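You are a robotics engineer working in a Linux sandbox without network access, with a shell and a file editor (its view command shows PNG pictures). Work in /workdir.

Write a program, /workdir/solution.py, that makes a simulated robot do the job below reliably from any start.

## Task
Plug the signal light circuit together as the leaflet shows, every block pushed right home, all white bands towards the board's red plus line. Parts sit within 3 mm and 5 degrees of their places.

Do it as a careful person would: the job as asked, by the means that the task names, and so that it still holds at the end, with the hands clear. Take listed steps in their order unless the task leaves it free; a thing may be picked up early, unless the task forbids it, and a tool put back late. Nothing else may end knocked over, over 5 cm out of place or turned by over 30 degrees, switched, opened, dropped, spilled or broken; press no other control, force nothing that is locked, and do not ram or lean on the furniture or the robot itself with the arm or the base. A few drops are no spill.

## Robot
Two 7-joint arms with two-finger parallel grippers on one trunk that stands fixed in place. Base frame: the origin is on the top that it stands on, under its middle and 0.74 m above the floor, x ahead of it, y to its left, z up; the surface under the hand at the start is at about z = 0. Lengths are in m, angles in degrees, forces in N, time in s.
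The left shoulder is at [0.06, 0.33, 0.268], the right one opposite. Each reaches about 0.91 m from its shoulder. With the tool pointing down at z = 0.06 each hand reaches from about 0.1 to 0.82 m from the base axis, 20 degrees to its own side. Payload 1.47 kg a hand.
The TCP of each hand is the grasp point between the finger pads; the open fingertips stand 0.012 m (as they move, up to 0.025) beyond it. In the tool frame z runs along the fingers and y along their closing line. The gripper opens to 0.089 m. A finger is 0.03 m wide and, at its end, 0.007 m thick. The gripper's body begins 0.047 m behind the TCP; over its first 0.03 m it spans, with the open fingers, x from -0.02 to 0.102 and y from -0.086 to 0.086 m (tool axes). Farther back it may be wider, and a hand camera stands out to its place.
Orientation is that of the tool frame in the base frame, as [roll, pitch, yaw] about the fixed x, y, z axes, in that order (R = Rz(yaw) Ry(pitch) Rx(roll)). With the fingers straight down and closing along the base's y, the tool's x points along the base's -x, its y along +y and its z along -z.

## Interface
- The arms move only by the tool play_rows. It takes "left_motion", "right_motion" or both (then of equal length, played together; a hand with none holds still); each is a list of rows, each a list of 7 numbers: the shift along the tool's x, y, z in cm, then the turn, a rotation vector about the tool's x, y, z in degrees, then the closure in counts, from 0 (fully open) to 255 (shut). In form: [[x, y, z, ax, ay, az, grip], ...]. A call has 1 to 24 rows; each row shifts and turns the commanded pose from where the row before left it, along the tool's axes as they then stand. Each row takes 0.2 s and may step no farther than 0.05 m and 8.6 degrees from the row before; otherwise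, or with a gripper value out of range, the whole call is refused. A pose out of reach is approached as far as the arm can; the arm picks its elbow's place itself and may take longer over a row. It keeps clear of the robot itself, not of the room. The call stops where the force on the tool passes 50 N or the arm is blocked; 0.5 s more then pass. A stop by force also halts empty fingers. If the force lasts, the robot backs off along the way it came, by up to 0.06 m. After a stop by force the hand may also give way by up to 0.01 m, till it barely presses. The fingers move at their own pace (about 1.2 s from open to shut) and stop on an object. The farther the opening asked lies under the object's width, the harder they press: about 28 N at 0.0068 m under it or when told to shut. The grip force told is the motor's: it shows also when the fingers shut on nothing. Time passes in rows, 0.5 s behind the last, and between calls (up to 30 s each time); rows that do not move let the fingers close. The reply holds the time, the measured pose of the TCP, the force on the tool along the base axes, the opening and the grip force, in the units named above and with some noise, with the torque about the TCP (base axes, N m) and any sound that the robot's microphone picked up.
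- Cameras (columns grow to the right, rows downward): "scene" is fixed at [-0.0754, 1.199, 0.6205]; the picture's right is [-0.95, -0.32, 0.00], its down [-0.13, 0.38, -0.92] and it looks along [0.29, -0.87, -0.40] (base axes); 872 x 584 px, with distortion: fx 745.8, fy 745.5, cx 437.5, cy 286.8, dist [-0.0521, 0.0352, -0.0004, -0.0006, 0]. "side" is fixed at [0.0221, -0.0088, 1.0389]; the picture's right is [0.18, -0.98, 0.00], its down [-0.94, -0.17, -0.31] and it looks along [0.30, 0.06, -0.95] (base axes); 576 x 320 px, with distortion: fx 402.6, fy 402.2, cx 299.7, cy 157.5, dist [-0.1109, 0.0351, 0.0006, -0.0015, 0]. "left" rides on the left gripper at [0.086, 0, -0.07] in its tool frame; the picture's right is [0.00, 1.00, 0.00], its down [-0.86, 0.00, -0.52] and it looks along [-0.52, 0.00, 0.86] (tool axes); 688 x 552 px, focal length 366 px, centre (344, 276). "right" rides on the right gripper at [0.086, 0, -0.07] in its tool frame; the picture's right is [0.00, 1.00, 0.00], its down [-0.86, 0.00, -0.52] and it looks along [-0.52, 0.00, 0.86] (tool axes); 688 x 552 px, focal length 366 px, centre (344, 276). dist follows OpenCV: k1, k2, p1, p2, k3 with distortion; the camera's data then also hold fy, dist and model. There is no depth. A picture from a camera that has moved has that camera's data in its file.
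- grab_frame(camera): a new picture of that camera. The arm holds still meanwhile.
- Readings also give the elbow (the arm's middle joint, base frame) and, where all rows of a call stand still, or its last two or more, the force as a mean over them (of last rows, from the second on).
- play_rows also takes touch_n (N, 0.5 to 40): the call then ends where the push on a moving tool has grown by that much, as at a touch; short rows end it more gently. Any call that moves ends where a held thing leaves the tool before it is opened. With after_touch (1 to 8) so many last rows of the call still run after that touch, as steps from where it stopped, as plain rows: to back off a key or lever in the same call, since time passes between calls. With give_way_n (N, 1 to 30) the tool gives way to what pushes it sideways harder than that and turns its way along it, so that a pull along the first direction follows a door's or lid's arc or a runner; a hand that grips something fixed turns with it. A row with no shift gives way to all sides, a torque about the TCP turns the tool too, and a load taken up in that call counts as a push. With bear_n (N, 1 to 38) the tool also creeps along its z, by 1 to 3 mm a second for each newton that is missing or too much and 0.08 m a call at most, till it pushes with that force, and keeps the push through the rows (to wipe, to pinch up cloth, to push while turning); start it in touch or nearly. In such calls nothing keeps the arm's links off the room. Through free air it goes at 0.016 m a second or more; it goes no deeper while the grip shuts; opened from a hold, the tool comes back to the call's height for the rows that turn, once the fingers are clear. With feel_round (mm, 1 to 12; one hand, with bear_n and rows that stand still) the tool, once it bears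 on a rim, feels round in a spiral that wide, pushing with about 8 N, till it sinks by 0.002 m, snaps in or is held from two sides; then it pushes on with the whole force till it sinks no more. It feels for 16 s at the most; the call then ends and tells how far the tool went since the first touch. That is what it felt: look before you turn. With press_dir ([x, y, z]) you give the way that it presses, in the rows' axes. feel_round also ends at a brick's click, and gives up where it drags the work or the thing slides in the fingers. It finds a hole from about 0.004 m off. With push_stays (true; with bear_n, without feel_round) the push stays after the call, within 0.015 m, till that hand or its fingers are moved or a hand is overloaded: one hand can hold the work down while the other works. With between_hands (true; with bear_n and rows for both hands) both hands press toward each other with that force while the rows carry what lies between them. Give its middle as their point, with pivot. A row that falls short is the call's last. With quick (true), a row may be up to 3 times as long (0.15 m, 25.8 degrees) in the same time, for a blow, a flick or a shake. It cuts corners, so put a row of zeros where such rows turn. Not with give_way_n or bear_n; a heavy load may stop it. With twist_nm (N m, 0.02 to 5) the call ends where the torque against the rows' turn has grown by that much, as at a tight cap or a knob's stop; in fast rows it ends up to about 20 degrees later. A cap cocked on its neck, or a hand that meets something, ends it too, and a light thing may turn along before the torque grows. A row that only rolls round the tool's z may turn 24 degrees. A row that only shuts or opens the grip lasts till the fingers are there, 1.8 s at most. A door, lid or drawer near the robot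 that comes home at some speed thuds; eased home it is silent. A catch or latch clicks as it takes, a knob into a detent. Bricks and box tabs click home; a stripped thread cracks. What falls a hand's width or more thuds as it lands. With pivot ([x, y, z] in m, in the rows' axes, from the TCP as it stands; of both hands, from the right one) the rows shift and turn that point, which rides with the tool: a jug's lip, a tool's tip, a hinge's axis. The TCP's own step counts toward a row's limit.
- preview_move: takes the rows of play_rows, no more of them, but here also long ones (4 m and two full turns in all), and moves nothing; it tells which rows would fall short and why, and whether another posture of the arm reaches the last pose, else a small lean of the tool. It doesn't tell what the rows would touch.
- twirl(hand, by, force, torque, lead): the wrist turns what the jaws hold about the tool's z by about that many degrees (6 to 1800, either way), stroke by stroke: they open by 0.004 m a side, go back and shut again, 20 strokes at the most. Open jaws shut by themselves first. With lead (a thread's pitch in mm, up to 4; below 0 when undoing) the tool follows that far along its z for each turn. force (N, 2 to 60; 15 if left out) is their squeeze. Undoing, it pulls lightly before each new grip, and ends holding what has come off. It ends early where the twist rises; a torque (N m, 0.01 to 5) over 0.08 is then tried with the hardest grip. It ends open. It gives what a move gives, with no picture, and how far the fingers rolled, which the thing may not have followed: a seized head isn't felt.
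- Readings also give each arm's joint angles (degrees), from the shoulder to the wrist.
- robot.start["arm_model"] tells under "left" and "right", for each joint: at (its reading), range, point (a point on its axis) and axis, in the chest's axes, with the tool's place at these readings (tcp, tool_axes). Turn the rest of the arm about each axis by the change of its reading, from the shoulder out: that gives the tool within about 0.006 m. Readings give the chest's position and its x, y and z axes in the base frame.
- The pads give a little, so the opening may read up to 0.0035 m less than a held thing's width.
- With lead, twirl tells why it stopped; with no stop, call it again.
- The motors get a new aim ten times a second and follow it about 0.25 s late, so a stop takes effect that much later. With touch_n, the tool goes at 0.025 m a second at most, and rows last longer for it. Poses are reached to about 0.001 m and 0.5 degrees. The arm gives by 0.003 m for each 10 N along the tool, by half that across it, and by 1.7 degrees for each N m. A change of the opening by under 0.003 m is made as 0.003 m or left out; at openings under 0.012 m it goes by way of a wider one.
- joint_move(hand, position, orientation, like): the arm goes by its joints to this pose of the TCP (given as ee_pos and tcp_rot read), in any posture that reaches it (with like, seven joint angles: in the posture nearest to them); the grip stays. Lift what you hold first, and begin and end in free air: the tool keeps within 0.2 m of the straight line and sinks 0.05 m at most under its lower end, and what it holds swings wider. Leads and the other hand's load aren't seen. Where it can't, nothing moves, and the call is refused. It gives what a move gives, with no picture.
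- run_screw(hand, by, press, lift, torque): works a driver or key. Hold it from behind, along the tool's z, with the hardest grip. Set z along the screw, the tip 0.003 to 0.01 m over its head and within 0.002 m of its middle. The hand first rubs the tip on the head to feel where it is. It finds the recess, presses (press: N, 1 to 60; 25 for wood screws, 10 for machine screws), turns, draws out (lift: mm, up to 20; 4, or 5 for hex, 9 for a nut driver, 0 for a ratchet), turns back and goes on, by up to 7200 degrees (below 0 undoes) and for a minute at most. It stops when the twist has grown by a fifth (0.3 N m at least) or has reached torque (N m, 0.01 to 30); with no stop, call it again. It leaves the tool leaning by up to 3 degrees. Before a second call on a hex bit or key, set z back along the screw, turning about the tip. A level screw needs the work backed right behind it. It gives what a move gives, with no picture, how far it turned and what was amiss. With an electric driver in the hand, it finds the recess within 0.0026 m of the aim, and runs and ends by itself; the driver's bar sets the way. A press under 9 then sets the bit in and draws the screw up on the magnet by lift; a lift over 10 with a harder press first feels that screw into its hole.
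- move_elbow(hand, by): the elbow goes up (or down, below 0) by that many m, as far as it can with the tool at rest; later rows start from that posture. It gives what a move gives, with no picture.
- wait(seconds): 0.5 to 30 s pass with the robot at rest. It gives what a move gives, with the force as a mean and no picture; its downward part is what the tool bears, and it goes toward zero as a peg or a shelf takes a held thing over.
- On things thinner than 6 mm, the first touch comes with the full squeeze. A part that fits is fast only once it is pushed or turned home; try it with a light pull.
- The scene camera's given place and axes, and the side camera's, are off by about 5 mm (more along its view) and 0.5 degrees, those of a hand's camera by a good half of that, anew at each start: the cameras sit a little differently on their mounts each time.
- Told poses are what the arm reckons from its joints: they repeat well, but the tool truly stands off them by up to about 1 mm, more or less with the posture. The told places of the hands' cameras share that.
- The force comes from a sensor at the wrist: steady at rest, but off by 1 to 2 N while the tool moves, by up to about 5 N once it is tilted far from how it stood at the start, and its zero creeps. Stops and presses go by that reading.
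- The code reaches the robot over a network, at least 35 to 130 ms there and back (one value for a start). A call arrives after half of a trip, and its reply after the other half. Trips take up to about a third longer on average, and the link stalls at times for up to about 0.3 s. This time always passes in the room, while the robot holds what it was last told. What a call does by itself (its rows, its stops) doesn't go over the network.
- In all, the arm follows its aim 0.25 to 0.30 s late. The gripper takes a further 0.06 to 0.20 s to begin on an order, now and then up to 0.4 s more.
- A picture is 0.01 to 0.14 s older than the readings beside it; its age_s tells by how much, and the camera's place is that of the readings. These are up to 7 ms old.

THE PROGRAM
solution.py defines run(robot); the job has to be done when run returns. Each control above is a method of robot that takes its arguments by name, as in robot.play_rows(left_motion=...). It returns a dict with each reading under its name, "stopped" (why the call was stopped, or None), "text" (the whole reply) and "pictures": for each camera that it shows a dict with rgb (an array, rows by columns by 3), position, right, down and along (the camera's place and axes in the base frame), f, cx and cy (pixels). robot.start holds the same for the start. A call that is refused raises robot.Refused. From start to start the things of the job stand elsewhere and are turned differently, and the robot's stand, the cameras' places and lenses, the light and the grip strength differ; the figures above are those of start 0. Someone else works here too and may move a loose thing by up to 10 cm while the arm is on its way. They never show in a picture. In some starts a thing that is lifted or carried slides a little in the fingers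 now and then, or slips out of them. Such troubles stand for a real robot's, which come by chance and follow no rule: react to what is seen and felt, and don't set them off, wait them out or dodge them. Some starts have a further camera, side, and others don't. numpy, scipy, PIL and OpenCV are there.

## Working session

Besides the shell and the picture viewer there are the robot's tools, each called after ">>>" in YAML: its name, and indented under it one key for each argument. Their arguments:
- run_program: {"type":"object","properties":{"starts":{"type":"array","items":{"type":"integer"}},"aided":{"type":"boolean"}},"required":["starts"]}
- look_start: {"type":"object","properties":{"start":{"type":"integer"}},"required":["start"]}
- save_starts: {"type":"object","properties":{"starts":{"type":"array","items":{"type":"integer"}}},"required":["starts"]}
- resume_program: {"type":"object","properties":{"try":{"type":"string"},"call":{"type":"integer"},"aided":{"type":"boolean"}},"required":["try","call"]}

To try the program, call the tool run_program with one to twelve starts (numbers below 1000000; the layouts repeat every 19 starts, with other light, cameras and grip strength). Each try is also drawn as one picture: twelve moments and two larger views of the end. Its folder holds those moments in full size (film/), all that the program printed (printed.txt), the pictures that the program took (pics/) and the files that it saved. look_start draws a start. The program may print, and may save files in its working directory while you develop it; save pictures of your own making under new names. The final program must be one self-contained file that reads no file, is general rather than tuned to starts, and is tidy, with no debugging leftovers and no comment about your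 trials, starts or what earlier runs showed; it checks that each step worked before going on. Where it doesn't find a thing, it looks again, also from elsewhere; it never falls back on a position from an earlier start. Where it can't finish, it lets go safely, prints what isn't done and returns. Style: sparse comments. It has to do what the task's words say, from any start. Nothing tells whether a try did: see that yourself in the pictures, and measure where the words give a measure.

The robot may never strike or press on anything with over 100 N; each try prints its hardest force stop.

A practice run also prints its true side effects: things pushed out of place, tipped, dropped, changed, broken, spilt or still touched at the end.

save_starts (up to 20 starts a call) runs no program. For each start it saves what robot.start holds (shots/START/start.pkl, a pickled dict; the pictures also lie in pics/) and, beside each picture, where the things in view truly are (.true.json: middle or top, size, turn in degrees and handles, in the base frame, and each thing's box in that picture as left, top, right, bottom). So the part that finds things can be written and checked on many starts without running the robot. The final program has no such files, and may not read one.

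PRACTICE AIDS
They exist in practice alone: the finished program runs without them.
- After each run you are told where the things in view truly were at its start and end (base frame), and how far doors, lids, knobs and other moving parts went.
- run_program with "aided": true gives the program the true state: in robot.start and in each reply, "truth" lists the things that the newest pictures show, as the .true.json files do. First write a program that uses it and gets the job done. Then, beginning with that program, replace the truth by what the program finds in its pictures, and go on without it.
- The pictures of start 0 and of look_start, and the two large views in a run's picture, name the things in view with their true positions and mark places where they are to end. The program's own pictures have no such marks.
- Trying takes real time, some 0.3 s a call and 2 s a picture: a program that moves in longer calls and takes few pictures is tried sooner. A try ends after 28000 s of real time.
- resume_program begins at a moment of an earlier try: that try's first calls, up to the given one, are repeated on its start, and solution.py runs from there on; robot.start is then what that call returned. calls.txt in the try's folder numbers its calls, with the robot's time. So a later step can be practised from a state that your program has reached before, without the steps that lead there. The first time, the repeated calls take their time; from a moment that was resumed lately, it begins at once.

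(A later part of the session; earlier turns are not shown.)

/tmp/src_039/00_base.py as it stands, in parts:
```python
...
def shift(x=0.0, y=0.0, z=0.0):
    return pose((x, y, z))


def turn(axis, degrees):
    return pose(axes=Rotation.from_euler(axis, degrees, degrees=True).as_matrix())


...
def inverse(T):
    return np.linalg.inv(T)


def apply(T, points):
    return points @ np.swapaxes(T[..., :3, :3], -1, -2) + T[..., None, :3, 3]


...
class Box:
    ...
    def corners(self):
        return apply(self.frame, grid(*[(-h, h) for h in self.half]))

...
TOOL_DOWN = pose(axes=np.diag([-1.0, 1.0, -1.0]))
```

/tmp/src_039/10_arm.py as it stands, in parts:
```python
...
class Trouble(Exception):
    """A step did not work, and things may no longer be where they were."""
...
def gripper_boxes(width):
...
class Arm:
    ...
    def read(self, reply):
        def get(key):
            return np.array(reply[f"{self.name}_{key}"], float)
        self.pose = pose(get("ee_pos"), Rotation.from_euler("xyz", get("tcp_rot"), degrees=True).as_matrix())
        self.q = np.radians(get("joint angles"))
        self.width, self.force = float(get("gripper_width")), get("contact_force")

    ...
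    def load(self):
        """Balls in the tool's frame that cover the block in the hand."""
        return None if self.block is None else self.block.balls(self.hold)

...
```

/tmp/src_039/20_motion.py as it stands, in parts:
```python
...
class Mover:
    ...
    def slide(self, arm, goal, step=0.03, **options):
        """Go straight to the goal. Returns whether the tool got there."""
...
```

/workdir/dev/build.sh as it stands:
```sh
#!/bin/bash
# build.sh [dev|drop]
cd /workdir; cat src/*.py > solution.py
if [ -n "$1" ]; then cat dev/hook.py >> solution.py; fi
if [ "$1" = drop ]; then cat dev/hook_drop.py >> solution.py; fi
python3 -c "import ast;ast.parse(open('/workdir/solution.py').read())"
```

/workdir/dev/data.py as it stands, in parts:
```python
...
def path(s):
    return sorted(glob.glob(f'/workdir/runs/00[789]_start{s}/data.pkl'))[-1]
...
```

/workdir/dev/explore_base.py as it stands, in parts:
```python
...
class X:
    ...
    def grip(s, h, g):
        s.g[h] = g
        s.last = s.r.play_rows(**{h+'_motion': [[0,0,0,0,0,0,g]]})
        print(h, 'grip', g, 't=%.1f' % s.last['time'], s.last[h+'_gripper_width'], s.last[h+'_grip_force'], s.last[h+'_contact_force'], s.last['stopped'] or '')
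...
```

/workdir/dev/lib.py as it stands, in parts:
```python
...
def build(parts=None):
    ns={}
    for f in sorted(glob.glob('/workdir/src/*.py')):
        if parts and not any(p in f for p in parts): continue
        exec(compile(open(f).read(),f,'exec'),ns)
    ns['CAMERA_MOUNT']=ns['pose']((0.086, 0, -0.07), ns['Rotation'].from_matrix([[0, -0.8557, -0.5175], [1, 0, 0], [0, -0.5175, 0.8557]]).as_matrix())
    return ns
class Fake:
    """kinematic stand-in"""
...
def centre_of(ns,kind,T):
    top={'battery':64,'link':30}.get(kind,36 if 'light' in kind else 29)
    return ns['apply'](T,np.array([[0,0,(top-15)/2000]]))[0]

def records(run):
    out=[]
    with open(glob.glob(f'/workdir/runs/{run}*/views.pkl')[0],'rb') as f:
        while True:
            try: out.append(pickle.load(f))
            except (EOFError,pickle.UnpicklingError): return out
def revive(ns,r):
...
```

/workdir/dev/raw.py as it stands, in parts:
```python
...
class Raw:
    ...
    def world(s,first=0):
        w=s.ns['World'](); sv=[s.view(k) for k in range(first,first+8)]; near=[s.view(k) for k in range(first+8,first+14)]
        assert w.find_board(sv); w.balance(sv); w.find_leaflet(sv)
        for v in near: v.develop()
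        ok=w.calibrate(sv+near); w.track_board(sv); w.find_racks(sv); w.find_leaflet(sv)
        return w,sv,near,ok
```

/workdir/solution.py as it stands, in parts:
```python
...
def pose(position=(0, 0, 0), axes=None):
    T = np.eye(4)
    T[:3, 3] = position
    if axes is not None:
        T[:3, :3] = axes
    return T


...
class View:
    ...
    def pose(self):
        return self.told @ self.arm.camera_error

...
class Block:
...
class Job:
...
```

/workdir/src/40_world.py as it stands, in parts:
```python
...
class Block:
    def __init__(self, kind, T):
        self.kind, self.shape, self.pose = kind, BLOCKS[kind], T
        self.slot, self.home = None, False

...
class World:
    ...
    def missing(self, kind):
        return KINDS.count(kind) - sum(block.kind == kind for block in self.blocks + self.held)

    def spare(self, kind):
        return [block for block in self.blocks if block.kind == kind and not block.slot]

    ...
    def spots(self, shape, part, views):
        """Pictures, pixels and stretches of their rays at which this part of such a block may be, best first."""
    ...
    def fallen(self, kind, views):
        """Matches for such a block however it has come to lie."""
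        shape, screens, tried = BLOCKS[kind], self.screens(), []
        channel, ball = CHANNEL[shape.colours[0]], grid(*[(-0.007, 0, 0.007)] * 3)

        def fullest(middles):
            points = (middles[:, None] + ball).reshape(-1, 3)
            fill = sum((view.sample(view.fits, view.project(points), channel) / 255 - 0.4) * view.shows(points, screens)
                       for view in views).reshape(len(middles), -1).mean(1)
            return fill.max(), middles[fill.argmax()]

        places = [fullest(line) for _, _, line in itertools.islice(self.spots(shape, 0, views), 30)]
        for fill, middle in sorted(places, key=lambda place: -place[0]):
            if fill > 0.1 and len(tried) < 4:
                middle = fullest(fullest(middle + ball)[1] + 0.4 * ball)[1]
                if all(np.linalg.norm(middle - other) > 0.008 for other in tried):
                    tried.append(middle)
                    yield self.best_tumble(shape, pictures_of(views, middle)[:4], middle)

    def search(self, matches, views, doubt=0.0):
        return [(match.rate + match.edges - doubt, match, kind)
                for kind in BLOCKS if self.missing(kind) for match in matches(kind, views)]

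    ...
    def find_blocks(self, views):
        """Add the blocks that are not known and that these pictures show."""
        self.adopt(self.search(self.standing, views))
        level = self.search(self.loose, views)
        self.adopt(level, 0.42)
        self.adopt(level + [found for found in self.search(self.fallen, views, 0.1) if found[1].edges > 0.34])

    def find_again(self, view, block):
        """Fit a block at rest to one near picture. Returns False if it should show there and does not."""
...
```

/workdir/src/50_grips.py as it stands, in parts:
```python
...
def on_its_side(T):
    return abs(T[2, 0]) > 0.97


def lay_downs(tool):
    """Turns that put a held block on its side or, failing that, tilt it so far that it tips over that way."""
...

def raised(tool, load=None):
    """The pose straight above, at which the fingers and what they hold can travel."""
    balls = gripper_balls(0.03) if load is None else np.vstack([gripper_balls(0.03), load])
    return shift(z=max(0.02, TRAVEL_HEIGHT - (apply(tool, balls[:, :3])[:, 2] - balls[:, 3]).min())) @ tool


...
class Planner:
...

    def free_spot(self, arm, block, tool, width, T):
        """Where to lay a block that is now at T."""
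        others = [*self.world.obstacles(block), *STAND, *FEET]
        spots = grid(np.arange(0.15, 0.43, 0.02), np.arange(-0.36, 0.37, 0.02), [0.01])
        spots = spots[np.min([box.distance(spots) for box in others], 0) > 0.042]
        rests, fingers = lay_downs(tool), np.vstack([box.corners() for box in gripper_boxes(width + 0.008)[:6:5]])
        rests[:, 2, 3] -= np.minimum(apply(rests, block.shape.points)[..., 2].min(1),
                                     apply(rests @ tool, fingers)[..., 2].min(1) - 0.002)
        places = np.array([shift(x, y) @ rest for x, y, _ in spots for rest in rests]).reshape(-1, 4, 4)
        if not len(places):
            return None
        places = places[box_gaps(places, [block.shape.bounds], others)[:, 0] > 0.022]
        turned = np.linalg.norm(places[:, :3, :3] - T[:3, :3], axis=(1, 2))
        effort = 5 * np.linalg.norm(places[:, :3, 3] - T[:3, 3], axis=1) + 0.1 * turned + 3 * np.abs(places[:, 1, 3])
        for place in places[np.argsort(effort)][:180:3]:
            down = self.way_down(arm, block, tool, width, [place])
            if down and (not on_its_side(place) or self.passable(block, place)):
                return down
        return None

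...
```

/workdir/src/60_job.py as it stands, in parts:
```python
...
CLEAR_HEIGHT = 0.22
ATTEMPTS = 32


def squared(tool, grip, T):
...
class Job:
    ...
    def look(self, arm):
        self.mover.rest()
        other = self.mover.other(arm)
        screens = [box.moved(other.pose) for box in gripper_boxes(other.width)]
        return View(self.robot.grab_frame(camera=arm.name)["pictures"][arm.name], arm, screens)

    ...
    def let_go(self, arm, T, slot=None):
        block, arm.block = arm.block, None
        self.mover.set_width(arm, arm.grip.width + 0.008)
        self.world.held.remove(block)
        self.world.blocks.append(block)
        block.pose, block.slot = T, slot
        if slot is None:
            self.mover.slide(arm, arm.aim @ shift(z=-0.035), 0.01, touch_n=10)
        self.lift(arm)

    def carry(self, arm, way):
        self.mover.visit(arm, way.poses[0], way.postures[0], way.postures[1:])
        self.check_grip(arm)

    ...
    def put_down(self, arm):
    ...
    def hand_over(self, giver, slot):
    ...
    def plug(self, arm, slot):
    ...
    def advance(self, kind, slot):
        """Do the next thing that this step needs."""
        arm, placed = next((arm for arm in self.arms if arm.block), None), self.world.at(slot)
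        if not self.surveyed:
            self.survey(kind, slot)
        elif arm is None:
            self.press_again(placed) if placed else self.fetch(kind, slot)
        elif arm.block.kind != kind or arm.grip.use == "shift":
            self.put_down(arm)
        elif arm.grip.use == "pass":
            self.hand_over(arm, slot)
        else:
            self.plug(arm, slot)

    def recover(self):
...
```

```bash
cd /workdir; rm -rf /tmp/src_041; cp -r src /tmp/src_041; python3 - <<'E'
import re
def sub(f,a,b):
    s=open(f).read(); assert s.count(a)==1,(f,a,s.count(a)); open(f,'w').write(s.replace(a,b))
sub('src/40_world.py','''        places = [fullest(line) for _, _, line in itertools.islice(self.spots(shape, 0, views), 30)]
        for fill, middle in sorted(places, key=lambda place: -place[0]):
            if fill > 0.1 and len(tried) < 4:
''','''        for _, _, line in itertools.islice(self.spots(shape, 0, views), 30):
            fill, middle = fullest(line)
            if fill > 0.1 and len(tried) < 5:
''')
sub('src/40_world.py','self.slot, self.home = None, False','self.slot, self.home, self.tries = None, False, 0')
sub('src/50_grips.py','''    def free_spot(self, arm, block, tool, width, T):
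        """Where to lay a block that is now at T."""
''','''    def free_spot(self, arm, block, tool, width, T, rests=lay_downs):
        """Where to lay a block that is now at T."""
''')
sub('src/50_grips.py','''        rests, fingers = lay_downs(tool), np.vstack([box.corners() for box in gripper_boxes(width + 0.008)[:6:5]])
''','''        rests, fingers = rests(tool), np.vstack([box.corners() for box in gripper_boxes(width + 0.008)[:6:5]])
''')
sub('src/50_grips.py','''def raised(tool, load=None):''','''def set_downs(tool):
    """Turns in which the fingers point straight down, however the block then comes to lie."""
    return np.array([turn("z", yaw) @ TOOL_DOWN @ inverse(tool) for yaw in range(0, 360, 15)])


def raised(tool, load=None):''')
sub('src/60_job.py','''        block = arm.block
        down = self.planner.free_spot(arm, block, inverse(arm.hold), arm.grip.width, arm.pose @ arm.hold)
        if down is None:
            raise Trouble(f"there is no place to put the {block.kind} down")
        _, way, place = down
        self.carry(arm, way)
        self.mover.slide(arm, shift(z=-0.001) @ way.poses[-1], 0.01, touch_n=4)
        self.let_go(arm, shift(z=-apply(place, block.shape.points)[:, 2].min()) @ place)
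        self.surveyed = on_its_side(place) and self.world.find_again(self.look(arm), block)
''','''        held = arm, arm.block, inverse(arm.hold), arm.grip.width, arm.pose @ arm.hold
        down = self.planner.free_spot(*held) or self.planner.free_spot(*held, set_downs)
        if down is None:
            raise Trouble(f"there is no place to put the {arm.block.kind} down")
        _, way, place = down
        self.carry(arm, way)
        self.mover.slide(arm, shift(z=-0.001) @ way.poses[-1], 0.01, touch_n=4)
        self.let_go(arm, place)
        self.surveyed = False
''')
sub('src/60_job.py','''        elif arm.block.kind != kind or arm.grip.use == "shift":
            self.put_down(arm)
        elif arm.grip.use == "pass":
            self.hand_over(arm, slot)
        else:
            self.plug(arm, slot)
''','''        elif arm.block.kind != kind or arm.grip.use == "shift" or arm.block.tries >= TRIES_IN_HAND:
            self.put_down(arm)
        else:
            arm.block.tries += 1
            self.hand_over(arm, slot) if arm.grip.use == "pass" else self.plug(arm, slot)
''')
sub('src/60_job.py','ATTEMPTS = 32\n','ATTEMPTS = 32\nTRIES_IN_HAND = 5\n')
E
python3 - <<'E'
import glob,re,collections
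C=collections.Counter()
for f in sorted(glob.glob('/workdir/runs/0[234]*/log.txt')):
    n=0
    for l in open(f):
        w=l.split()
        if len(w)<3: continue
        if w[2] in('take','END'):
            C[n]+=1
            if n>3: print(f,w[0],n)
            n=0
        elif w[2] in('hand_over','plug'): n+=1
print(sorted(C.items()))
E
grep -c " put_down" runs/0[23]*/log.txt | grep -v ":0"
```

```text
/workdir/runs/041_start0/log.txt 1637 14
[(0, 107), (1, 494), (2, 289), (3, 3), (14, 1)]
runs/021_start103/log.txt:1
runs/021_start108/log.txt:1
runs/028_start141/log.txt:1
```

```bash
cd /workdir; cat > dev/t_drop.py <<'E'
import sys,time,re; sys.path.insert(0,'/workdir/dev')
from lib import *
np.set_printoptions(precision=3,suppress=True,linewidth=200)
ns=build()
runs=sorted(glob.glob('/workdir/runs/%s_*'%sys.argv[2]))[int(sys.argv[1])::2]
for run in runs:
    name=run.split('/')[-1]
    R=[]
    with open(run+'/views.pkl','rb') as f:
        while True:
            try: R.append(pickle.load(f))
            except Exception: break
    drop=None; done=set()
    for l in open(run+'/log.txt'):
        w=l.split()
        if len(w)>2 and w[2]=='DROP': drop=re.search(r'(left|right) ([a-z ]+) \[',l).group(2)
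        if len(w)>2 and w[2]=='found' and drop:
            i=int(w[3]); vs=[revive(ns,r)[0] for r in R[i:i+8]]; _,W,_=revive(ns,R[i+7])
            W.blocks=[b for b in W.blocks if b.slot]; t=time.time(); W.find_blocks(vs)
            tr=[np.array(t_['centre']) for t_ in R[i+7]['truth'] if drop.split()[0] in t_['name'] and drop.split()[-1] in t_['name']]
            errs=[round(1000*min([np.linalg.norm(centre_of(ns,drop,b.pose)-c) for c in tr] or [9]),1) for b in W.spare(drop)]
            print(name,i,drop,'missing',[k for k in ns['BLOCKS'] if W.missing(k)],'was',re.search(r'missing (\[.*\])',l).group(1),errs,'%.0fs'%(time.time()-t),flush=True)
            drop=None
E
(OMP_NUM_THREADS=1 python3 dev/t_drop.py 0 041 > /tmp/d0.txt 2>&1 &  OMP_NUM_THREADS=1 python3 dev/t_drop.py 1 041 > /tmp/d1.txt 2>&1; wait); cat /tmp/d0.txt /tmp/d1.txt | cut -c5-
```

```text
start0 15 green light missing [] was [] [np.float64(0.9)] 6s
start0 31 resistor missing [] was [] [np.float64(0.7), np.float64(0.8), np.float64(0.8)] 5s
start0 53 red light missing [] was [] [np.float64(0.8)] 12s
start0 73 resistor missing [] was [] [np.float64(1.6), np.float64(0.7)] 5s
start0 93 red button missing [] was [] [np.float64(0.5)] 4s
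start0 122 yellow light missing [] was [] [np.float64(0.1)] 3s
start0 151 resistor missing ['resistor'] was ['resistor'] [] 18s
start0 183 yellow button missing [] was [] [np.float64(1.0)] 3s
start0 201 link missing [] was [] [np.float64(0.6)] 2s
start0 219 fuse missing [] was [] [np.float64(0.7)] 15s
start14 21 green button missing [] was [] [np.float64(1.0)] 5s
start14 47 red button missing [] was [] [np.float64(0.7)] 4s
start14 63 yellow light missing [] was [] [np.float64(0.9)] 3s
start14 82 yellow button missing [] was [] [np.float64(0.2)] 3s
start14 107 link missing [] was [] [np.float64(1.1)] 3s
start3 27 green button missing [] was [] [np.float64(0.7)] 5s
start3 43 red light missing [] was [] [np.float64(0.8)] 5s
start3 62 red button missing [] was [] [np.float64(0.6)] 4s
start3 78 yellow light missing [] was [] [np.float64(0.6)] 7s
start3 100 resistor missing [] was [] [np.float64(0.8)] 3s
start3 118 yellow button missing [] was ['yellow button'] [np.float64(0.8)] 16s
start8 17 green light missing [] was [] [np.float64(0.9)] 4s
start8 46 resistor missing [] was [] [np.float64(0.7), np.float64(0.5)] 17s
start8 62 red button missing [] was [] [np.float64(0.9)] 4s
start8 78 yellow light missing [] was [] [np.float64(0.9)] 3s
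start8 96 resistor missing [] was ['resistor'] [np.float64(0.9)] 18s
start8 128 yellow button missing [] was [] [np.float64(0.7)] 2s
start8 146 link missing ['link'] was ['link'] [] 2s
start12 19 green light missing [] was [] [np.float64(0.6)] 8s
start12 35 resistor missing [] was [] [np.float64(0.4), np.float64(0.6), np.float64(0.6)] 5s
start12 47 green button missing [] was [] [np.float64(0.8)] 5s
start12 67 red light missing [] was [] [np.float64(0.2)] 5s
start12 79 resistor missing [] was [] [np.float64(0.6), np.float64(0.5)] 4s
start12 108 red button missing ['red button'] was ['red button'] [] 19s
start12 149 resistor missing [] was [] [np.float64(0.8)] 3s
start12 174 battery missing [] was [] [np.float64(0.8)] 16s
start17 15 green light missing [] was [] [np.float64(1.4)] 9s
start17 61 red light missing [] was [] [np.float64(1.0)] 8s
start6 58 resistor missing ['resistor'] was ['resistor'] [np.float64(0.6), np.float64(0.7)] 22s
start6 69 green button missing ['resistor'] was ['resistor'] [np.float64(1.8)] 20s
start6 101 red button missing ['resistor'] was ['resistor'] [np.float64(0.9)] 32s
start6 117 yellow light missing ['resistor'] was ['resistor'] [np.float64(1.4)] 19s
start9 15 green light missing [] was [] [np.float64(1.2)] 6s
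start9 43 red light missing [] was [] [np.float64(0.8)] 8s
```

```bash
cd /workdir; dev/build.sh; awk 'length>120{print FILENAME": "FNR}' solution.py; python3 -m pyflakes solution.py 2>&1 | head; python3 - <<'E'
import ast,re,collections
s=open('/workdir/solution.py').read(); t=ast.parse(s)
words=collections.Counter(re.findall(r'[A-Za-z_][A-Za-z_0-9]*',s))
print([w for w in {n.name for n in ast.walk(t) if isinstance(n,(ast.FunctionDef,ast.ClassDef))}|{n.id for n in ast.walk(t) if isinstance(n,ast.Name) and isinstance(n.ctx,ast.Store)}|{n.attr for n in ast.walk(t) if isinstance(n,ast.Attribute) and isinstance(n.ctx,ast.Store)} if words[w]<2])
print(len(s.splitlines()), 'open(' in s, 'pickle' in s, 'truth' in s)
E
OMP_NUM_THREADS=1 python3 - <<'E'
import sys,time; sys.path.insert(0,'/workdir/dev')
from lib import *
ns=build(); globals().update(ns)
R=records('041_start0'); v,w,arms=revive(ns,R[-1]); a=arms['right']
J=Job(Fake(0,ns)); J.world.fixtures,J.world.leaflet,J.world.blocks=w.fixtures,w.leaflet,w.blocks
b=Block('fuse',a.pose@a.hold); tool=inverse(a.hold)
d=J.planner.free_spot(J.mover.arms['right'],b,tool,0.036,b.pose,set_downs); print(d and (d[2].round(3),d[1].poses[-1].round(3)))
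E
rm -rf /tmp/src_042; cp -r src /tmp/src_042; df -h /workdir | tail -1
```

```text
python3.13: No module named pyflakes
[]
1943 False False False
(array([[ 0.702, -0.   ,  0.712,  0.204],
       [ 0.   , -1.   , -0.   ,  0.   ],
       [ 0.712,  0.   , -0.702,  0.023],
       [ 0.   ,  0.   ,  0.   ,  1.   ]]), array([[-1.   , -0.   ,  0.   ,  0.21 ],
       [ 0.   ,  1.   ,  0.   ,  0.   ],
       [ 0.   , -0.   , -1.   ,  0.031],
       [ 0.   ,  0.   ,  0.   ,  1.   ]]))
/dev/vda        252G   13G   69G  16% /
```

>>> run_program:
  starts: [170,171,172,173,174,175,176,177,178,179]
  aided: false

```text
start 170: the program ran to its end; ended at 617 s after 425 calls; force stops 0; side effects: none; picture: runs/042_start170/film.png
truly, at the start (base frame, m): plug-in board middle [0.235, 0.07, 0.014], turned -90.0 degrees; battery block middle [0.177, -0.207, 0.047], turned -90.0 degrees; fuse block middle [0.21, 0.417, 0.011], turned -7.0 degrees; link block middle [0.235, -0.207, 0.029], turned -90.0 degrees; green button block middle [0.176, 0.344, 0.029], turned -93.0 degrees; resistor block middle [0.289, 0.274, 0.029], turned -93.0 degrees; green light block middle [0.293, -0.143, 0.033], turned -90.0 degrees; red button block middle [0.361, -0.208, 0.011], turned 154.0 degrees; resistor block middle [0.112, -0.203, 0.011], turned -96.0 degrees; red light block middle [0.173, 0.28, 0.033], turned 87.0 degrees; yellow button block middle [0.198, -0.087, 0.011], turned -21.0 degrees; resistor block middle [0.231, 0.277, 0.029], turned -93.0 degrees; yellow light block middle [0.292, 0.338, 0.033], turned 87.0 degrees; signal circuit leaflet middle [0.503, 0.12, 0.133], turned -93.0 degrees; black block rack middle [0.232, 0.309, 0.011], turned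 -93.0 degrees; blue block rack middle [0.235, -0.175, 0.011], turned -90.0 degrees
truly, at the end (base frame, m): plug-in board middle [0.235, 0.07, 0.014], turned -90.0 degrees; battery block middle [0.183, 0.166, 0.053], turned -90.0 degrees; fuse block middle [0.235, 0.166, 0.035], turned 90.0 degrees; link block middle [0.287, 0.166, 0.035], turned -90.0 degrees; green button block middle [0.183, 0.096, 0.035], turned -90.0 degrees; resistor block middle [0.235, 0.096, 0.035], turned -90.0 degrees; green light block middle [0.287, 0.096, 0.039], turned -90.0 degrees; red button block middle [0.183, 0.035, 0.035], turned -90.0 degrees; resistor block middle [0.235, -0.026, 0.035], turned 90.0 degrees; red light block middle [0.287, 0.035, 0.039], turned -90.0 degrees; yellow button block middle [0.183, -0.026, 0.035], turned 90.0 degrees; resistor block middle [0.235, 0.035, 0.035], turned -90.0 degrees; yellow light block middle [0.287, -0.026, 0.039], turned -90.0 degrees; signal circuit leaflet middle [0.503, 0.12, 0.133], turned -93.0 degrees; blue block rack middle [0.235, -0.175, 0.011], turned -90.0 degrees; black block rack middle [0.232, 0.309, 0.011], turned -93.0 degrees
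The circuit is complete.

start 171: the program ran to its end; ended at 707 s after 430 calls; force stops 0; side effects: none; picture: runs/042_start171/film.png
truly, at the start (base frame, m): plug-in board middle [0.365, 0.12, 0.014], turned -94.0 degrees; battery block middle [0.261, -0.17, 0.047], turned -89.0 degrees; fuse block middle [0.335, 0.397, 0.029], turned -90.0 degrees; link block middle [0.358, -0.22, 0.011], turned 110.0 degrees; green button block middle [0.277, 0.397, 0.029], turned -90.0 degrees; resistor block middle [0.393, 0.333, 0.029], turned -90.0 degrees; green light block middle [0.376, -0.104, 0.033], turned -89.0 degrees; red button block middle [0.45, -0.186, 0.011], turned -55.0 degrees; resistor block middle [0.23, -0.041, 0.011], turned -129.0 degrees; red light block middle [0.212, 0.338, 0.011], turned -117.0 degrees; yellow button block middle [0.318, -0.105, 0.029], turned -89.0 degrees; resistor block middle [0.335, 0.333, 0.029], turned -90.0 degrees; yellow light block middle [0.483, 0.402, 0.011], turned -27.0 degrees; signal circuit leaflet middle [0.598, 0.066, 0.133], turned -92.0 degrees; black block rack middle [0.335, 0.365, 0.011], turned -90.0 degrees; blue block rack middle [0.318, -0.137, 0.011], turned -89.0 degrees
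truly, at the end (base frame, m): plug-in board middle [0.365, 0.12, 0.014], turned -94.0 degrees; battery block middle [0.32, 0.219, 0.053], turned -94.0 degrees; fuse block middle [0.372, 0.216, 0.035], turned -94.0 degrees; link block middle [0.423, 0.212, 0.035], turned -94.0 degrees; green button block middle [0.315, 0.149, 0.035], turned -94.0 degrees; resistor block middle [0.367, 0.146, 0.035], turned -94.0 degrees; green light block middle [0.419, 0.142, 0.039], turned -94.0 degrees; red button block middle [0.311, 0.089, 0.035], turned -94.0 degrees; resistor block middle [0.359, 0.024, 0.035], turned -94.0 degrees; red light block middle [0.415, 0.082, 0.039], turned -94.0 degrees; yellow button block middle [0.307, 0.028, 0.035], turned -94.0 degrees; resistor block middle [0.363, 0.085, 0.035], turned -94.0 degrees; yellow light block middle [0.411, 0.021, 0.039], turned -94.0 degrees; signal circuit leaflet middle [0.598, 0.066, 0.133], turned -92.0 degrees; tape measure middle [0.65, -0.38, 0.033], turned -70.0 degrees; blue block rack middle [0.318, -0.137, 0.011], turned -89.0 degrees
Starting afresh: the right hand's goal is out of reach.
The circuit is complete.

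start 172: the program ran to its end; ended at 720 s after 477 calls; force stops 0; side effects: none; picture: runs/042_start172/film.png
truly, at the start (base frame, m): plug-in board middle [0.245, -0.006, 0.014], turned 9.0 degrees; battery block middle [0.162, -0.252, 0.01], turned -76.0 degrees; fuse block middle [0.22, 0.374, 0.011], turned 179.0 degrees; link block middle [0.305, -0.252, 0.029], turned -82.0 degrees; green button block middle [0.172, 0.252, 0.011], turned 60.0 degrees; resistor block middle [0.343, 0.233, 0.029], turned -90.0 degrees; green light block middle [0.354, -0.18, 0.033], turned -82.0 degrees; red button block middle [0.363, -0.243, 0.029], turned -82.0 degrees; resistor block middle [0.149, -0.187, 0.011], turned -125.0 degrees; red light block middle [0.174, 0.165, 0.011], turned -116.0 degrees; yellow button block middle [0.297, -0.188, 0.029], turned -82.0 degrees; resistor block middle [0.285, 0.233, 0.029], turned -90.0 degrees; yellow light block middle [0.425, 0.271, 0.011], turned 144.0 degrees; signal circuit leaflet middle [0.542, 0.117, 0.133], turned -92.0 degrees; blue block rack middle [0.301, -0.22, 0.011], turned -82.0 degrees; black block rack middle [0.285, 0.265, 0.011], turned -90.0 degrees
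truly, at the end (base frame, m): plug-in board middle [0.244, -0.006, 0.014], turned 9.0 degrees; battery block middle [0.158, -0.073, 0.053], turned 9.0 degrees; fuse block middle [0.149, -0.022, 0.035], turned -171.0 degrees; link block middle [0.141, 0.03, 0.035], turned 9.0 degrees; green button block middle [0.227, -0.062, 0.035], turned -171.0 degrees; resistor block middle [0.278, -0.001, 0.035], turned -171.0 degrees; green light block middle [0.21, 0.041, 0.039], turned 9.0 degrees; red button block middle [0.287, -0.052, 0.035], turned 9.0 degrees; resistor block middle [0.339, 0.01, 0.035], turned -171.0 degrees; red light block middle [0.27, 0.05, 0.039], turned 9.0 degrees; yellow button block middle [0.347, -0.042, 0.035], turned 9.0 degrees; resistor block middle [0.218, -0.01, 0.035], turned -171.0 degrees; yellow light block middle [0.33, 0.061, 0.039], turned 9.0 degrees; signal circuit leaflet middle [0.542, 0.117, 0.133], turned -92.0 degrees; blue block rack middle [0.301, -0.22, 0.011], turned -82.0 degrees; black block rack middle [0.285, 0.265, 0.011], turned -90.0 degrees
Starting afresh: the red light is not where it was.
The circuit is complete.

start 173: the program ran to its end; ended at 587 s after 382 calls; force stops 0; side effects: none; picture: runs/042_start173/film.png
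truly, at the start (base frame, m): plug-in board middle [0.299, 0.006, 0.014], turned 89.0 degrees; battery block middle [0.227, -0.257, 0.047], turned -90.0 degrees; fuse block middle [0.275, 0.35, 0.011], turned 12.0 degrees; link block middle [0.285, -0.257, 0.029], turned -90.0 degrees; green button block middle [0.227, 0.297, 0.029], turned -90.0 degrees; resistor block middle [0.343, 0.233, 0.029], turned -90.0 degrees; green light block middle [0.343, -0.193, 0.033], turned -90.0 degrees; red button block middle [0.343, -0.257, 0.029], turned -90.0 degrees; resistor block middle [0.153, -0.137, 0.011], turned 116.0 degrees; red light block middle [0.227, 0.233, 0.033], turned 90.0 degrees; yellow button block middle [0.285, -0.193, 0.029], turned -90.0 degrees; resistor block middle [0.285, 0.233, 0.029], turned -90.0 degrees; yellow light block middle [0.403, 0.306, 0.011], turned 36.0 degrees; signal circuit leaflet middle [0.547, -0.039, 0.133], turned -86.0 degrees; blue block rack middle [0.285, -0.225, 0.011], turned -90.0 degrees; black block rack middle [0.285, 0.265, 0.011], turned -90.0 degrees
truly, at the end (base frame, m): plug-in board middle [0.298, 0.005, 0.014], turned 89.0 degrees; battery block middle [0.349, -0.092, 0.053], turned 89.0 degrees; fuse block middle [0.297, -0.091, 0.035], turned 89.0 degrees; link block middle [0.244, -0.09, 0.035], turned -91.0 degrees; green button block middle [0.35, -0.022, 0.035], turned -91.0 degrees; resistor block middle [0.299, 0.04, 0.035], turned -91.0 degrees; green light block middle [0.246, -0.02, 0.039], turned 89.0 degrees; red button block middle [0.351, 0.039, 0.035], turned -91.0 degrees; resistor block middle [0.301, 0.101, 0.035], turned 89.0 degrees; red light block middle [0.247, 0.041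, 0.039], turned 89.0 degrees; yellow button block middle [0.353, 0.1, 0.035], turned -91.0 degrees; resistor block middle [0.298, -0.021, 0.035], turned -91.0 degrees; yellow light block middle [0.249, 0.102, 0.039], turned 89.0 degrees; blue block rack middle [0.285, -0.225, 0.011], turned -90.0 degrees; signal circuit leaflet middle [0.547, -0.039, 0.133], turned -86.0 degrees; black block rack middle [0.285, 0.265, 0.011], turned -90.0 degrees
The circuit is complete.

start 174: the program ran to its end; ended at 633 s after 419 calls; force stops 0; side effects: none; picture: runs/042_start174/film.png
truly, at the start (base frame, m): plug-in board middle [0.335, -0.03, 0.014], turned -90.0 degrees; battery block middle [0.228, -0.282, 0.01], turned 94.0 degrees; fuse block middle [0.351, 0.248, 0.029], turned -95.0 degrees; link block middle [0.34, -0.293, 0.029], turned -89.0 degrees; green button block middle [0.165, 0.267, 0.011], turned 39.0 degrees; resistor block middle [0.404, 0.179, 0.029], turned -95.0 degrees; green light block middle [0.396, -0.228, 0.033], turned -89.0 degrees; red button block middle [0.398, -0.292, 0.029], turned -89.0 degrees; resistor block middle [0.147, -0.221, 0.011], turned 94.0 degrees; red light block middle [0.22, 0.171, 0.011], turned 105.0 degrees; yellow button block middle [0.338, -0.229, 0.029], turned -89.0 degrees; resistor block middle [0.346, 0.184, 0.029], turned -95.0 degrees; yellow light block middle [0.409, 0.243, 0.033], turned 85.0 degrees; blue block rack middle [0.339, -0.261, 0.011], turned -89.0 degrees; signal circuit leaflet middle [0.598, -0.046, 0.133], turned -90.0 degrees; black block rack middle [0.349, 0.216, 0.011], turned -95.0 degrees
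truly, at the end (base frame, m): plug-in board middle [0.335, -0.03, 0.014], turned -90.0 degrees; battery block middle [0.283, 0.066, 0.053], turned -90.0 degrees; fuse block middle [0.335, 0.066, 0.035], turned -90.0 degrees; link block middle [0.387, 0.066, 0.035], turned -90.0 degrees; green button block middle [0.283, -0.004, 0.035], turned -90.0 degrees; resistor block middle [0.335, -0.065, 0.035], turned -90.0 degrees; green light block middle [0.387, -0.004, 0.039], turned -90.0 degrees; red button block middle [0.283, -0.065, 0.035], turned -90.0 degrees; resistor block middle [0.335, -0.126, 0.035], turned 90.0 degrees; red light block middle [0.387, -0.065, 0.039], turned -90.0 degrees; yellow button block middle [0.283, -0.126, 0.035], turned -90.0 degrees; resistor block middle [0.335, -0.004, 0.035], turned -90.0 degrees; yellow light block middle [0.387, -0.126, 0.039], turned -90.0 degrees; black block rack middle [0.349, 0.216, 0.011], turned -95.0 degrees; signal circuit leaflet middle [0.598, -0.046, 0.133], turned -90.0 degrees; blue block rack middle [0.339, -0.261, 0.011], turned -89.0 degrees
The circuit is complete.

start 175: the program ran to its end; ended at 781 s after 512 calls; force stops 0; side effects: none; picture: runs/042_start175/film.png
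truly, at the start (base frame, m): plug-in board middle [0.335, 0.02, 0.014], turned -90.0 degrees; battery block middle [0.187, -0.28, 0.01], turned 59.0 degrees; fuse block middle [0.297, 0.383, 0.011], turned 8.0 degrees; link block middle [0.335, -0.257, 0.029], turned -90.0 degrees; green button block middle [0.158, 0.317, 0.011], turned -110.0 degrees; resistor block middle [0.393, 0.233, 0.029], turned -90.0 degrees; green light block middle [0.465, -0.206, 0.011], turned -167.0 degrees; red button block middle [0.361, -0.313, 0.011], turned -167.0 degrees; resistor block middle [0.152, -0.156, 0.011], turned 162.0 degrees; red light block middle [0.222, 0.256, 0.011], turned 101.0 degrees; yellow button block middle [0.335, -0.193, 0.029], turned -90.0 degrees; resistor block middle [0.335, 0.233, 0.029], turned -90.0 degrees; yellow light block middle [0.393, 0.297, 0.033], turned 90.0 degrees; blue block rack middle [0.335, -0.225, 0.011], turned -90.0 degrees; black block rack middle [0.335, 0.265, 0.011], turned -90.0 degrees; signal circuit leaflet middle [0.583, 0.057, 0.133], turned -86.0 degrees
truly, at the end (base frame, m): plug-in board middle [0.335, 0.02, 0.014], turned -90.0 degrees; battery block middle [0.283, 0.116, 0.053], turned -90.0 degrees; fuse block middle [0.335, 0.116, 0.035], turned 90.0 degrees; link block middle [0.387, 0.116, 0.035], turned -90.0 degrees; green button block middle [0.283, 0.046, 0.035], turned 90.0 degrees; resistor block middle [0.335, 0.046, 0.035], turned -90.0 degrees; green light block middle [0.387, 0.046, 0.039], turned -90.0 degrees; red button block middle [0.283, -0.015, 0.035], turned -90.0 degrees; resistor block middle [0.336, -0.076, 0.035], turned 90.0 degrees; red light block middle [0.387, -0.015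, 0.039], turned -90.0 degrees; yellow button block middle [0.283, -0.076, 0.035], turned -90.0 degrees; resistor block middle [0.335, -0.015, 0.035], turned -90.0 degrees; yellow light block middle [0.387, -0.076, 0.039], turned -90.0 degrees; signal circuit leaflet middle [0.583, 0.057, 0.133], turned -86.0 degrees; tape measure middle [0.65, -0.48, 0.033], turned -70.0 degrees; blue block rack middle [0.335, -0.225, 0.011], turned -90.0 degrees
Starting afresh: the right hand's goal is out of reach.
The circuit is complete.

start 176: the program ran to its end; ended at 829 s after 545 calls; force stops 0; side effects: none; picture: runs/042_start176/film.png
truly, at the start (base frame, m): plug-in board middle [0.325, 0.123, 0.014], turned -4.0 degrees; battery block middle [0.227, -0.234, 0.01], turned 93.0 degrees; fuse block middle [0.335, 0.347, 0.029], turned -90.0 degrees; link block middle [0.376, -0.266, 0.011], turned -159.0 degrees; green button block middle [0.277, 0.347, 0.029], turned -90.0 degrees; resistor block middle [0.393, 0.283, 0.029], turned -90.0 degrees; green light block middle [0.449, -0.188, 0.011], turned -141.0 degrees; red button block middle [0.393, -0.207, 0.029], turned -90.0 degrees; resistor block middle [0.212, -0.137, 0.011], turned -81.0 degrees; red light block middle [0.196, 0.289, 0.011], turned -101.0 degrees; yellow button block middle [0.335, -0.143, 0.029], turned -90.0 degrees; resistor block middle [0.335, 0.283, 0.029], turned -90.0 degrees; yellow light block middle [0.393, 0.347, 0.033], turned 90.0 degrees; signal circuit leaflet middle [0.609, 0.027, 0.133], turned -92.0 degrees; black block rack middle [0.335, 0.315, 0.011], turned -90.0 degrees; blue block rack middle [0.335, -0.175, 0.011], turned -90.0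 degrees
truly, at the end (base frame, m): plug-in board middle [0.325, 0.123, 0.014], turned -4.0 degrees; battery block middle [0.226, 0.078, 0.053], turned -4.0 degrees; fuse block middle [0.229, 0.13, 0.035], turned 176.0 degrees; link block middle [0.233, 0.182, 0.035], turned 176.0 degrees; green button block middle [0.295, 0.073, 0.035], turned 176.0 degrees; resistor block middle [0.299, 0.125, 0.035], turned 176.0 degrees; green light block middle [0.303, 0.177, 0.039], turned -4.0 degrees; red button block middle [0.356, 0.069, 0.035], turned -4.0 degrees; resistor block middle [0.421, 0.116, 0.035], turned 176.0 degrees; red light block middle [0.364, 0.172, 0.039], turned -4.0 degrees; yellow button block middle [0.417, 0.064, 0.035], turned -4.0 degrees; resistor block middle [0.36, 0.121, 0.035], turned 176.0 degrees; yellow light block middle [0.424, 0.168, 0.039], turned -4.0 degrees; signal circuit leaflet middle [0.609, 0.027, 0.133], turned -92.0 degrees; black block rack middle [0.335, 0.315, 0.011], turned -90.0 degrees; blue block rack middle [0.335, -0.175, 0.011], turned -90.0 degrees
Starting afresh: stopped (left hand): the held thing left the tool.
Starting afresh: stopped (left hand): the held thing left the tool.
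The circuit is complete.

start 177: the program ran to its end; ended at 684 s after 439 calls; force stops 0; side effects: none; picture: runs/042_start177/film.png
truly, at the start (base frame, m): plug-in board middle [0.335, -0.08, 0.014], turned -90.0 degrees; battery block middle [0.19, -0.323, 0.01], turned -112.0 degrees; fuse block middle [0.335, 0.197, 0.029], turned -90.0 degrees; link block middle [0.316, -0.395, 0.029], turned -86.0 degrees; green button block middle [0.277, 0.197, 0.029], turned -90.0 degrees; resistor block middle [0.393, 0.133, 0.029], turned -90.0 degrees; green light block middle [0.393, -0.293, 0.033], turned -90.0 degrees; red button block middle [0.451, -0.352, 0.011], turned 73.0 degrees; resistor block middle [0.277, -0.293, 0.029], turned -90.0 degrees; red light block middle [0.216, 0.166, 0.011], turned 31.0 degrees; yellow button block middle [0.335, -0.293, 0.029], turned -90.0 degrees; resistor block middle [0.335, 0.133, 0.029], turned -90.0 degrees; yellow light block middle [0.393, 0.197, 0.033], turned 90.0 degrees; black block rack middle [0.335, 0.165, 0.011], turned -90.0 degrees; signal circuit leaflet middle [0.599, -0.048, 0.133], turned -87.0 degrees; blue block rack middle [0.335, -0.325, 0.011], turned -90.0 degrees
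truly, at the end (base frame, m): plug-in board middle [0.335, -0.08, 0.014], turned -90.0 degrees; battery block middle [0.283, 0.016, 0.053], turned -90.0 degrees; fuse block middle [0.335, 0.016, 0.035], turned -90.0 degrees; link block middle [0.387, 0.016, 0.035], turned 90.0 degrees; green button block middle [0.283, -0.054, 0.035], turned -90.0 degrees; resistor block middle [0.335, -0.115, 0.035], turned -90.0 degrees; green light block middle [0.387, -0.054, 0.039], turned -90.0 degrees; red button block middle [0.283, -0.115, 0.035], turned -90.0 degrees; resistor block middle [0.335, -0.176, 0.035], turned -90.0 degrees; red light block middle [0.387, -0.115, 0.039], turned -90.0 degrees; yellow button block middle [0.283, -0.176, 0.035], turned -90.0 degrees; resistor block middle [0.335, -0.054, 0.035], turned -90.0 degrees; yellow light block middle [0.387, -0.176, 0.039], turned -90.0 degrees; black block rack middle [0.335, 0.165, 0.011], turned -90.0 degrees; signal circuit leaflet middle [0.599, -0.048, 0.133], turned -87.0 degrees; orange t-shirt middle [0.289, 0.497, 0.031], its own corners (two of the hem, then the upper outer ends) [[0.321, 0.508, 0.009], [0.295, 0.515, 0.001], [0.231, 0.583, 0.001], [0.316, 0.397, 0.002]], the middle of its top edge [0.245, 0.48, 0.002], 21% lying open
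Starting afresh: the link is not where it was.
The circuit is complete.

start 178: the program ran to its end; ended at 576 s after 375 calls; force stops 0; side effects: none; picture: runs/042_start178/film.png
truly, at the start (base frame, m): plug-in board middle [0.285, -0.03, 0.014], turned -90.0 degrees; battery block middle [0.227, -0.307, 0.047], turned -90.0 degrees; fuse block middle [0.257, 0.281, 0.029], turned -90.0 degrees; link block middle [0.285, -0.307, 0.029], turned -90.0 degrees; green button block middle [0.227, 0.247, 0.029], turned -90.0 degrees; resistor block middle [0.343, 0.183, 0.029], turned -90.0 degrees; green light block middle [0.343, -0.243, 0.033], turned -90.0 degrees; red button block middle [0.343, -0.307, 0.029], turned -90.0 degrees; resistor block middle [0.17, -0.323, 0.011], turned 92.0 degrees; red light block middle [0.16, 0.143, 0.011], turned 30.0 degrees; yellow button block middle [0.285, -0.243, 0.029], turned -90.0 degrees; resistor block middle [0.285, 0.183, 0.029], turned -90.0 degrees; yellow light block middle [0.343, 0.247, 0.033], turned 90.0 degrees; black block rack middle [0.285, 0.215, 0.011], turned -90.0 degrees; signal circuit leaflet middle [0.543, -0.076, 0.133], turned -96.0 degrees; blue block rack middle [0.285, -0.275, 0.011], turned -90.0 degrees
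truly, at the end (base frame, m): plug-in board middle [0.285, -0.03, 0.014], turned -90.0 degrees; battery block middle [0.233, 0.066, 0.053], turned -90.0 degrees; fuse block middle [0.285, 0.066, 0.035], turned -90.0 degrees; link block middle [0.337, 0.066, 0.035], turned -90.0 degrees; green button block middle [0.233, -0.004, 0.035], turned -90.0 degrees; resistor block middle [0.285, -0.065, 0.035], turned -90.0 degrees; green light block middle [0.337, -0.004, 0.039], turned -90.0 degrees; red button block middle [0.233, -0.065, 0.035], turned -90.0 degrees; resistor block middle [0.286, -0.126, 0.035], turned 90.0 degrees; red light block middle [0.337, -0.065, 0.039], turned -90.0 degrees; yellow button block middle [0.233, -0.126, 0.035], turned -90.0 degrees; resistor block middle [0.285, -0.004, 0.035], turned -90.0 degrees; yellow light block middle [0.337, -0.126, 0.039], turned -90.0 degrees; black block rack middle [0.285, 0.214, 0.011], turned -90.0 degrees; signal circuit leaflet middle [0.543, -0.076, 0.133], turned -96.0 degrees; blue block rack middle [0.285, -0.275, 0.011], turned -90.0 degrees
The circuit is complete.

start 179: the program ran to its end; ended at 742 s after 475 calls; force stops 0; side effects: none; picture: runs/042_start179/film.png
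truly, at the start (base frame, m): plug-in board middle [0.247, 0.001, 0.014], turned 15.0 degrees; battery block middle [0.185, -0.348, 0.01], turned 133.0 degrees; fuse block middle [0.285, 0.252, 0.029], turned -92.0 degrees; link block middle [0.285, -0.307, 0.029], turned -90.0 degrees; green button block middle [0.227, 0.254, 0.029], turned -92.0 degrees; resistor block middle [0.341, 0.186, 0.029], turned -92.0 degrees; green light block middle [0.395, -0.242, 0.011], turned 86.0 degrees; red button block middle [0.343, -0.307, 0.029], turned -90.0 degrees; resistor block middle [0.163, -0.237, 0.011], turned 88.0 degrees; red light block middle [0.142, 0.192, 0.011], turned -159.0 degrees; yellow button block middle [0.315, -0.187, 0.011], turned 99.0 degrees; resistor block middle [0.283, 0.188, 0.029], turned -92.0 degrees; yellow light block middle [0.343, 0.25, 0.033], turned 88.0 degrees; signal circuit leaflet middle [0.547, -0.029, 0.133], turned -85.0 degrees; blue block rack middle [0.285, -0.275, 0.011], turned -90.0 degrees; black block rack middle [0.284, 0.22, 0.011], turned -92.0 degrees
truly, at the end (base frame, m): plug-in board middle [0.247, 0.001, 0.014], turned 15.0 degrees; battery block middle [0.167, -0.074, 0.053], turned 15.0 degrees; fuse block middle [0.154, -0.023, 0.035], turned -165.0 degrees; link block middle [0.141, 0.027, 0.035], turned 15.0 degrees; green button block middle [0.235, -0.056, 0.035], turned -165.0 degrees; resistor block middle [0.281, 0.01, 0.035], turned -165.0 degrees; green light block middle [0.209, 0.044, 0.039], turned 15.0 degrees; red button block middle [0.294, -0.04, 0.035], turned 15.0 degrees; resistor block middle [0.34, 0.025, 0.035], turned -165.0 degrees; red light block middle [0.268, 0.059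, 0.039], turned 15.0 degrees; yellow button block middle [0.353, -0.025, 0.035], turned -165.0 degrees; resistor block middle [0.222, -0.006, 0.035], turned -165.0 degrees; yellow light block middle [0.327, 0.076, 0.039], turned 15.0 degrees; signal circuit leaflet middle [0.547, -0.029, 0.133], turned -85.0 degrees; blue block rack middle [0.285, -0.275, 0.011], turned -90.0 degrees; black block rack middle [0.284, 0.22, 0.011], turned -92.0 degrees
The circuit is complete.
```

View /workdir/runs/042_start176/film.png

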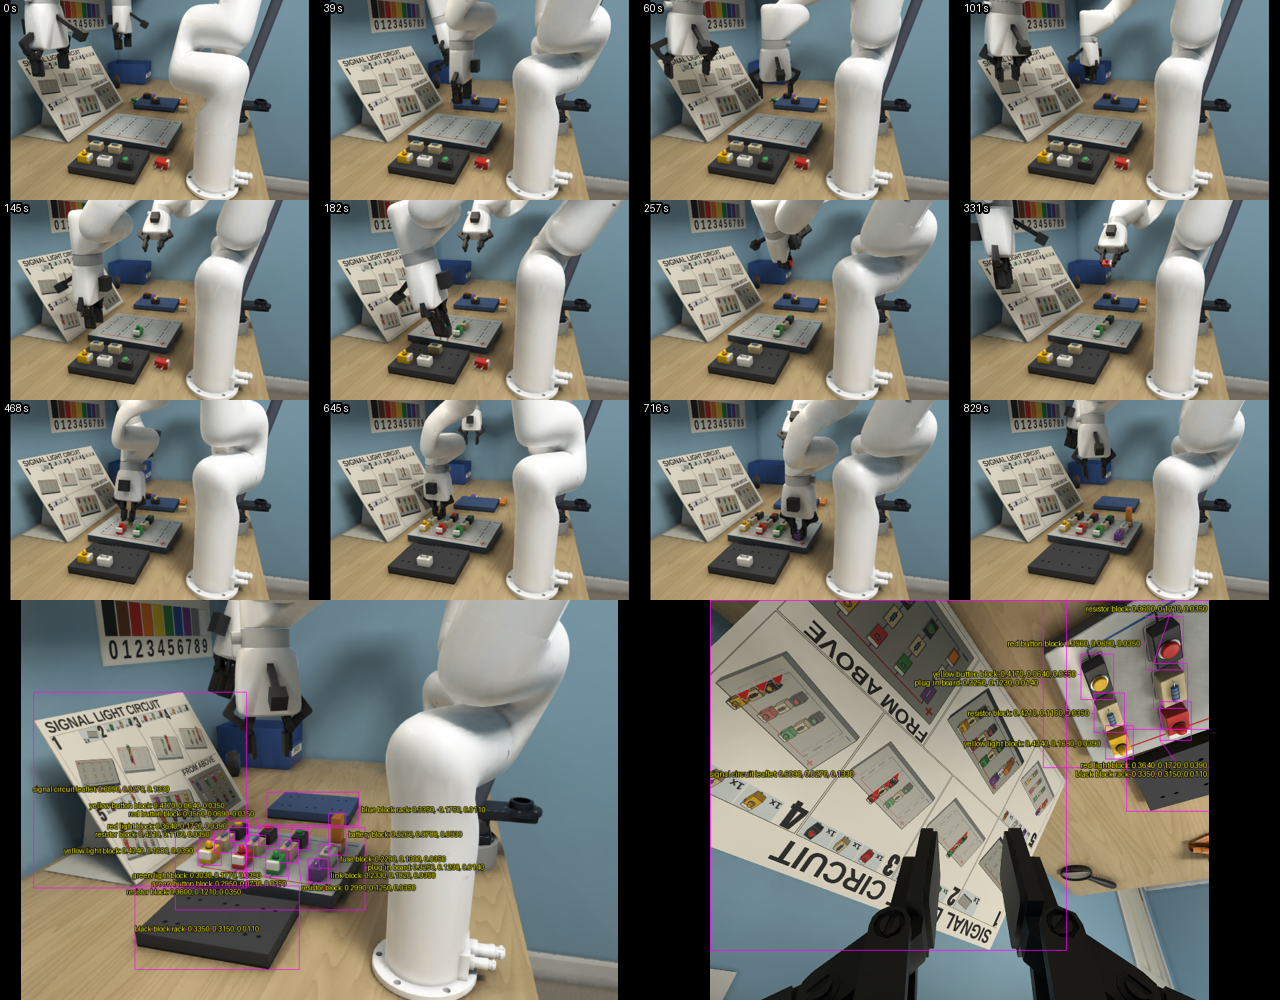

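```bash
cd /workdir; grep -n -i "left the tool\|thud" runs/042_start176/calls.txt | cut -c1-300; head -5 runs/042_start176/calls.txt | cut -c1-250; cat dev/raw.py
```

```text
1 1.4 s play_rows
2 2.8 s play_rows
3 3.9 s joint_move
4 10.4 s joint_move
5 11.4 s wait
"""Views from the plain pics/ of a run without hook."""
import glob,json,cv2,numpy as np,os
from lib import *
class Raw:
    def __init__(s,ns,run):
        s.ns=ns; s.dir=glob.glob(f'/workdir/runs/{run}*/pics')[0]
        s.names=sorted((os.path.basename(f)[:-4] for f in glob.glob(s.dir+'/*.png') if not os.path.basename(f).startswith('000')),key=lambda n:int(n.split('_')[0]))
        s.arms={h:StubArm(h) for h in ('left','right')}
    def view(s,k,width=0.0887):
        ns=s.ns; n=s.names[k] if isinstance(k,int) else next(n for n in s.names if int(n.split('_')[0])==int(k))
        j=json.load(open(f'{s.dir}/{n}.json')); j['rgb']=cv2.imread(f'{s.dir}/{n}.png')[...,::-1].copy()
        a=s.arms[n.split('_')[1]]; a.width=width; a.mount=ns['CAMERA_MOUNT']
        R=ns['Rotation'].from_matrix(np.array([j[k] for k in ('right','down','along')]).T).as_matrix()
        a.pose=ns['pose'](j['position'],R)@ns['inverse'](a.mount)
        v=ns['View'](j,a); v.rgb=j['rgb'][...,::-1].copy(); v.name=n; v.tool=a.pose
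        return v
    def world(s,first=0):
        w=s.ns['World'](); sv=[s.view(k) for k in range(first,first+8)]; near=[s.view(k) for k in range(first+8,first+14)]
        assert w.find_board(sv); w.balance(sv); w.find_leaflet(sv)
        for v in near: v.develop()
        ok=w.calibrate(sv+near); w.track_board(sv); w.find_racks(sv); w.find_leaflet(sv)
        return w,sv,near,ok
```

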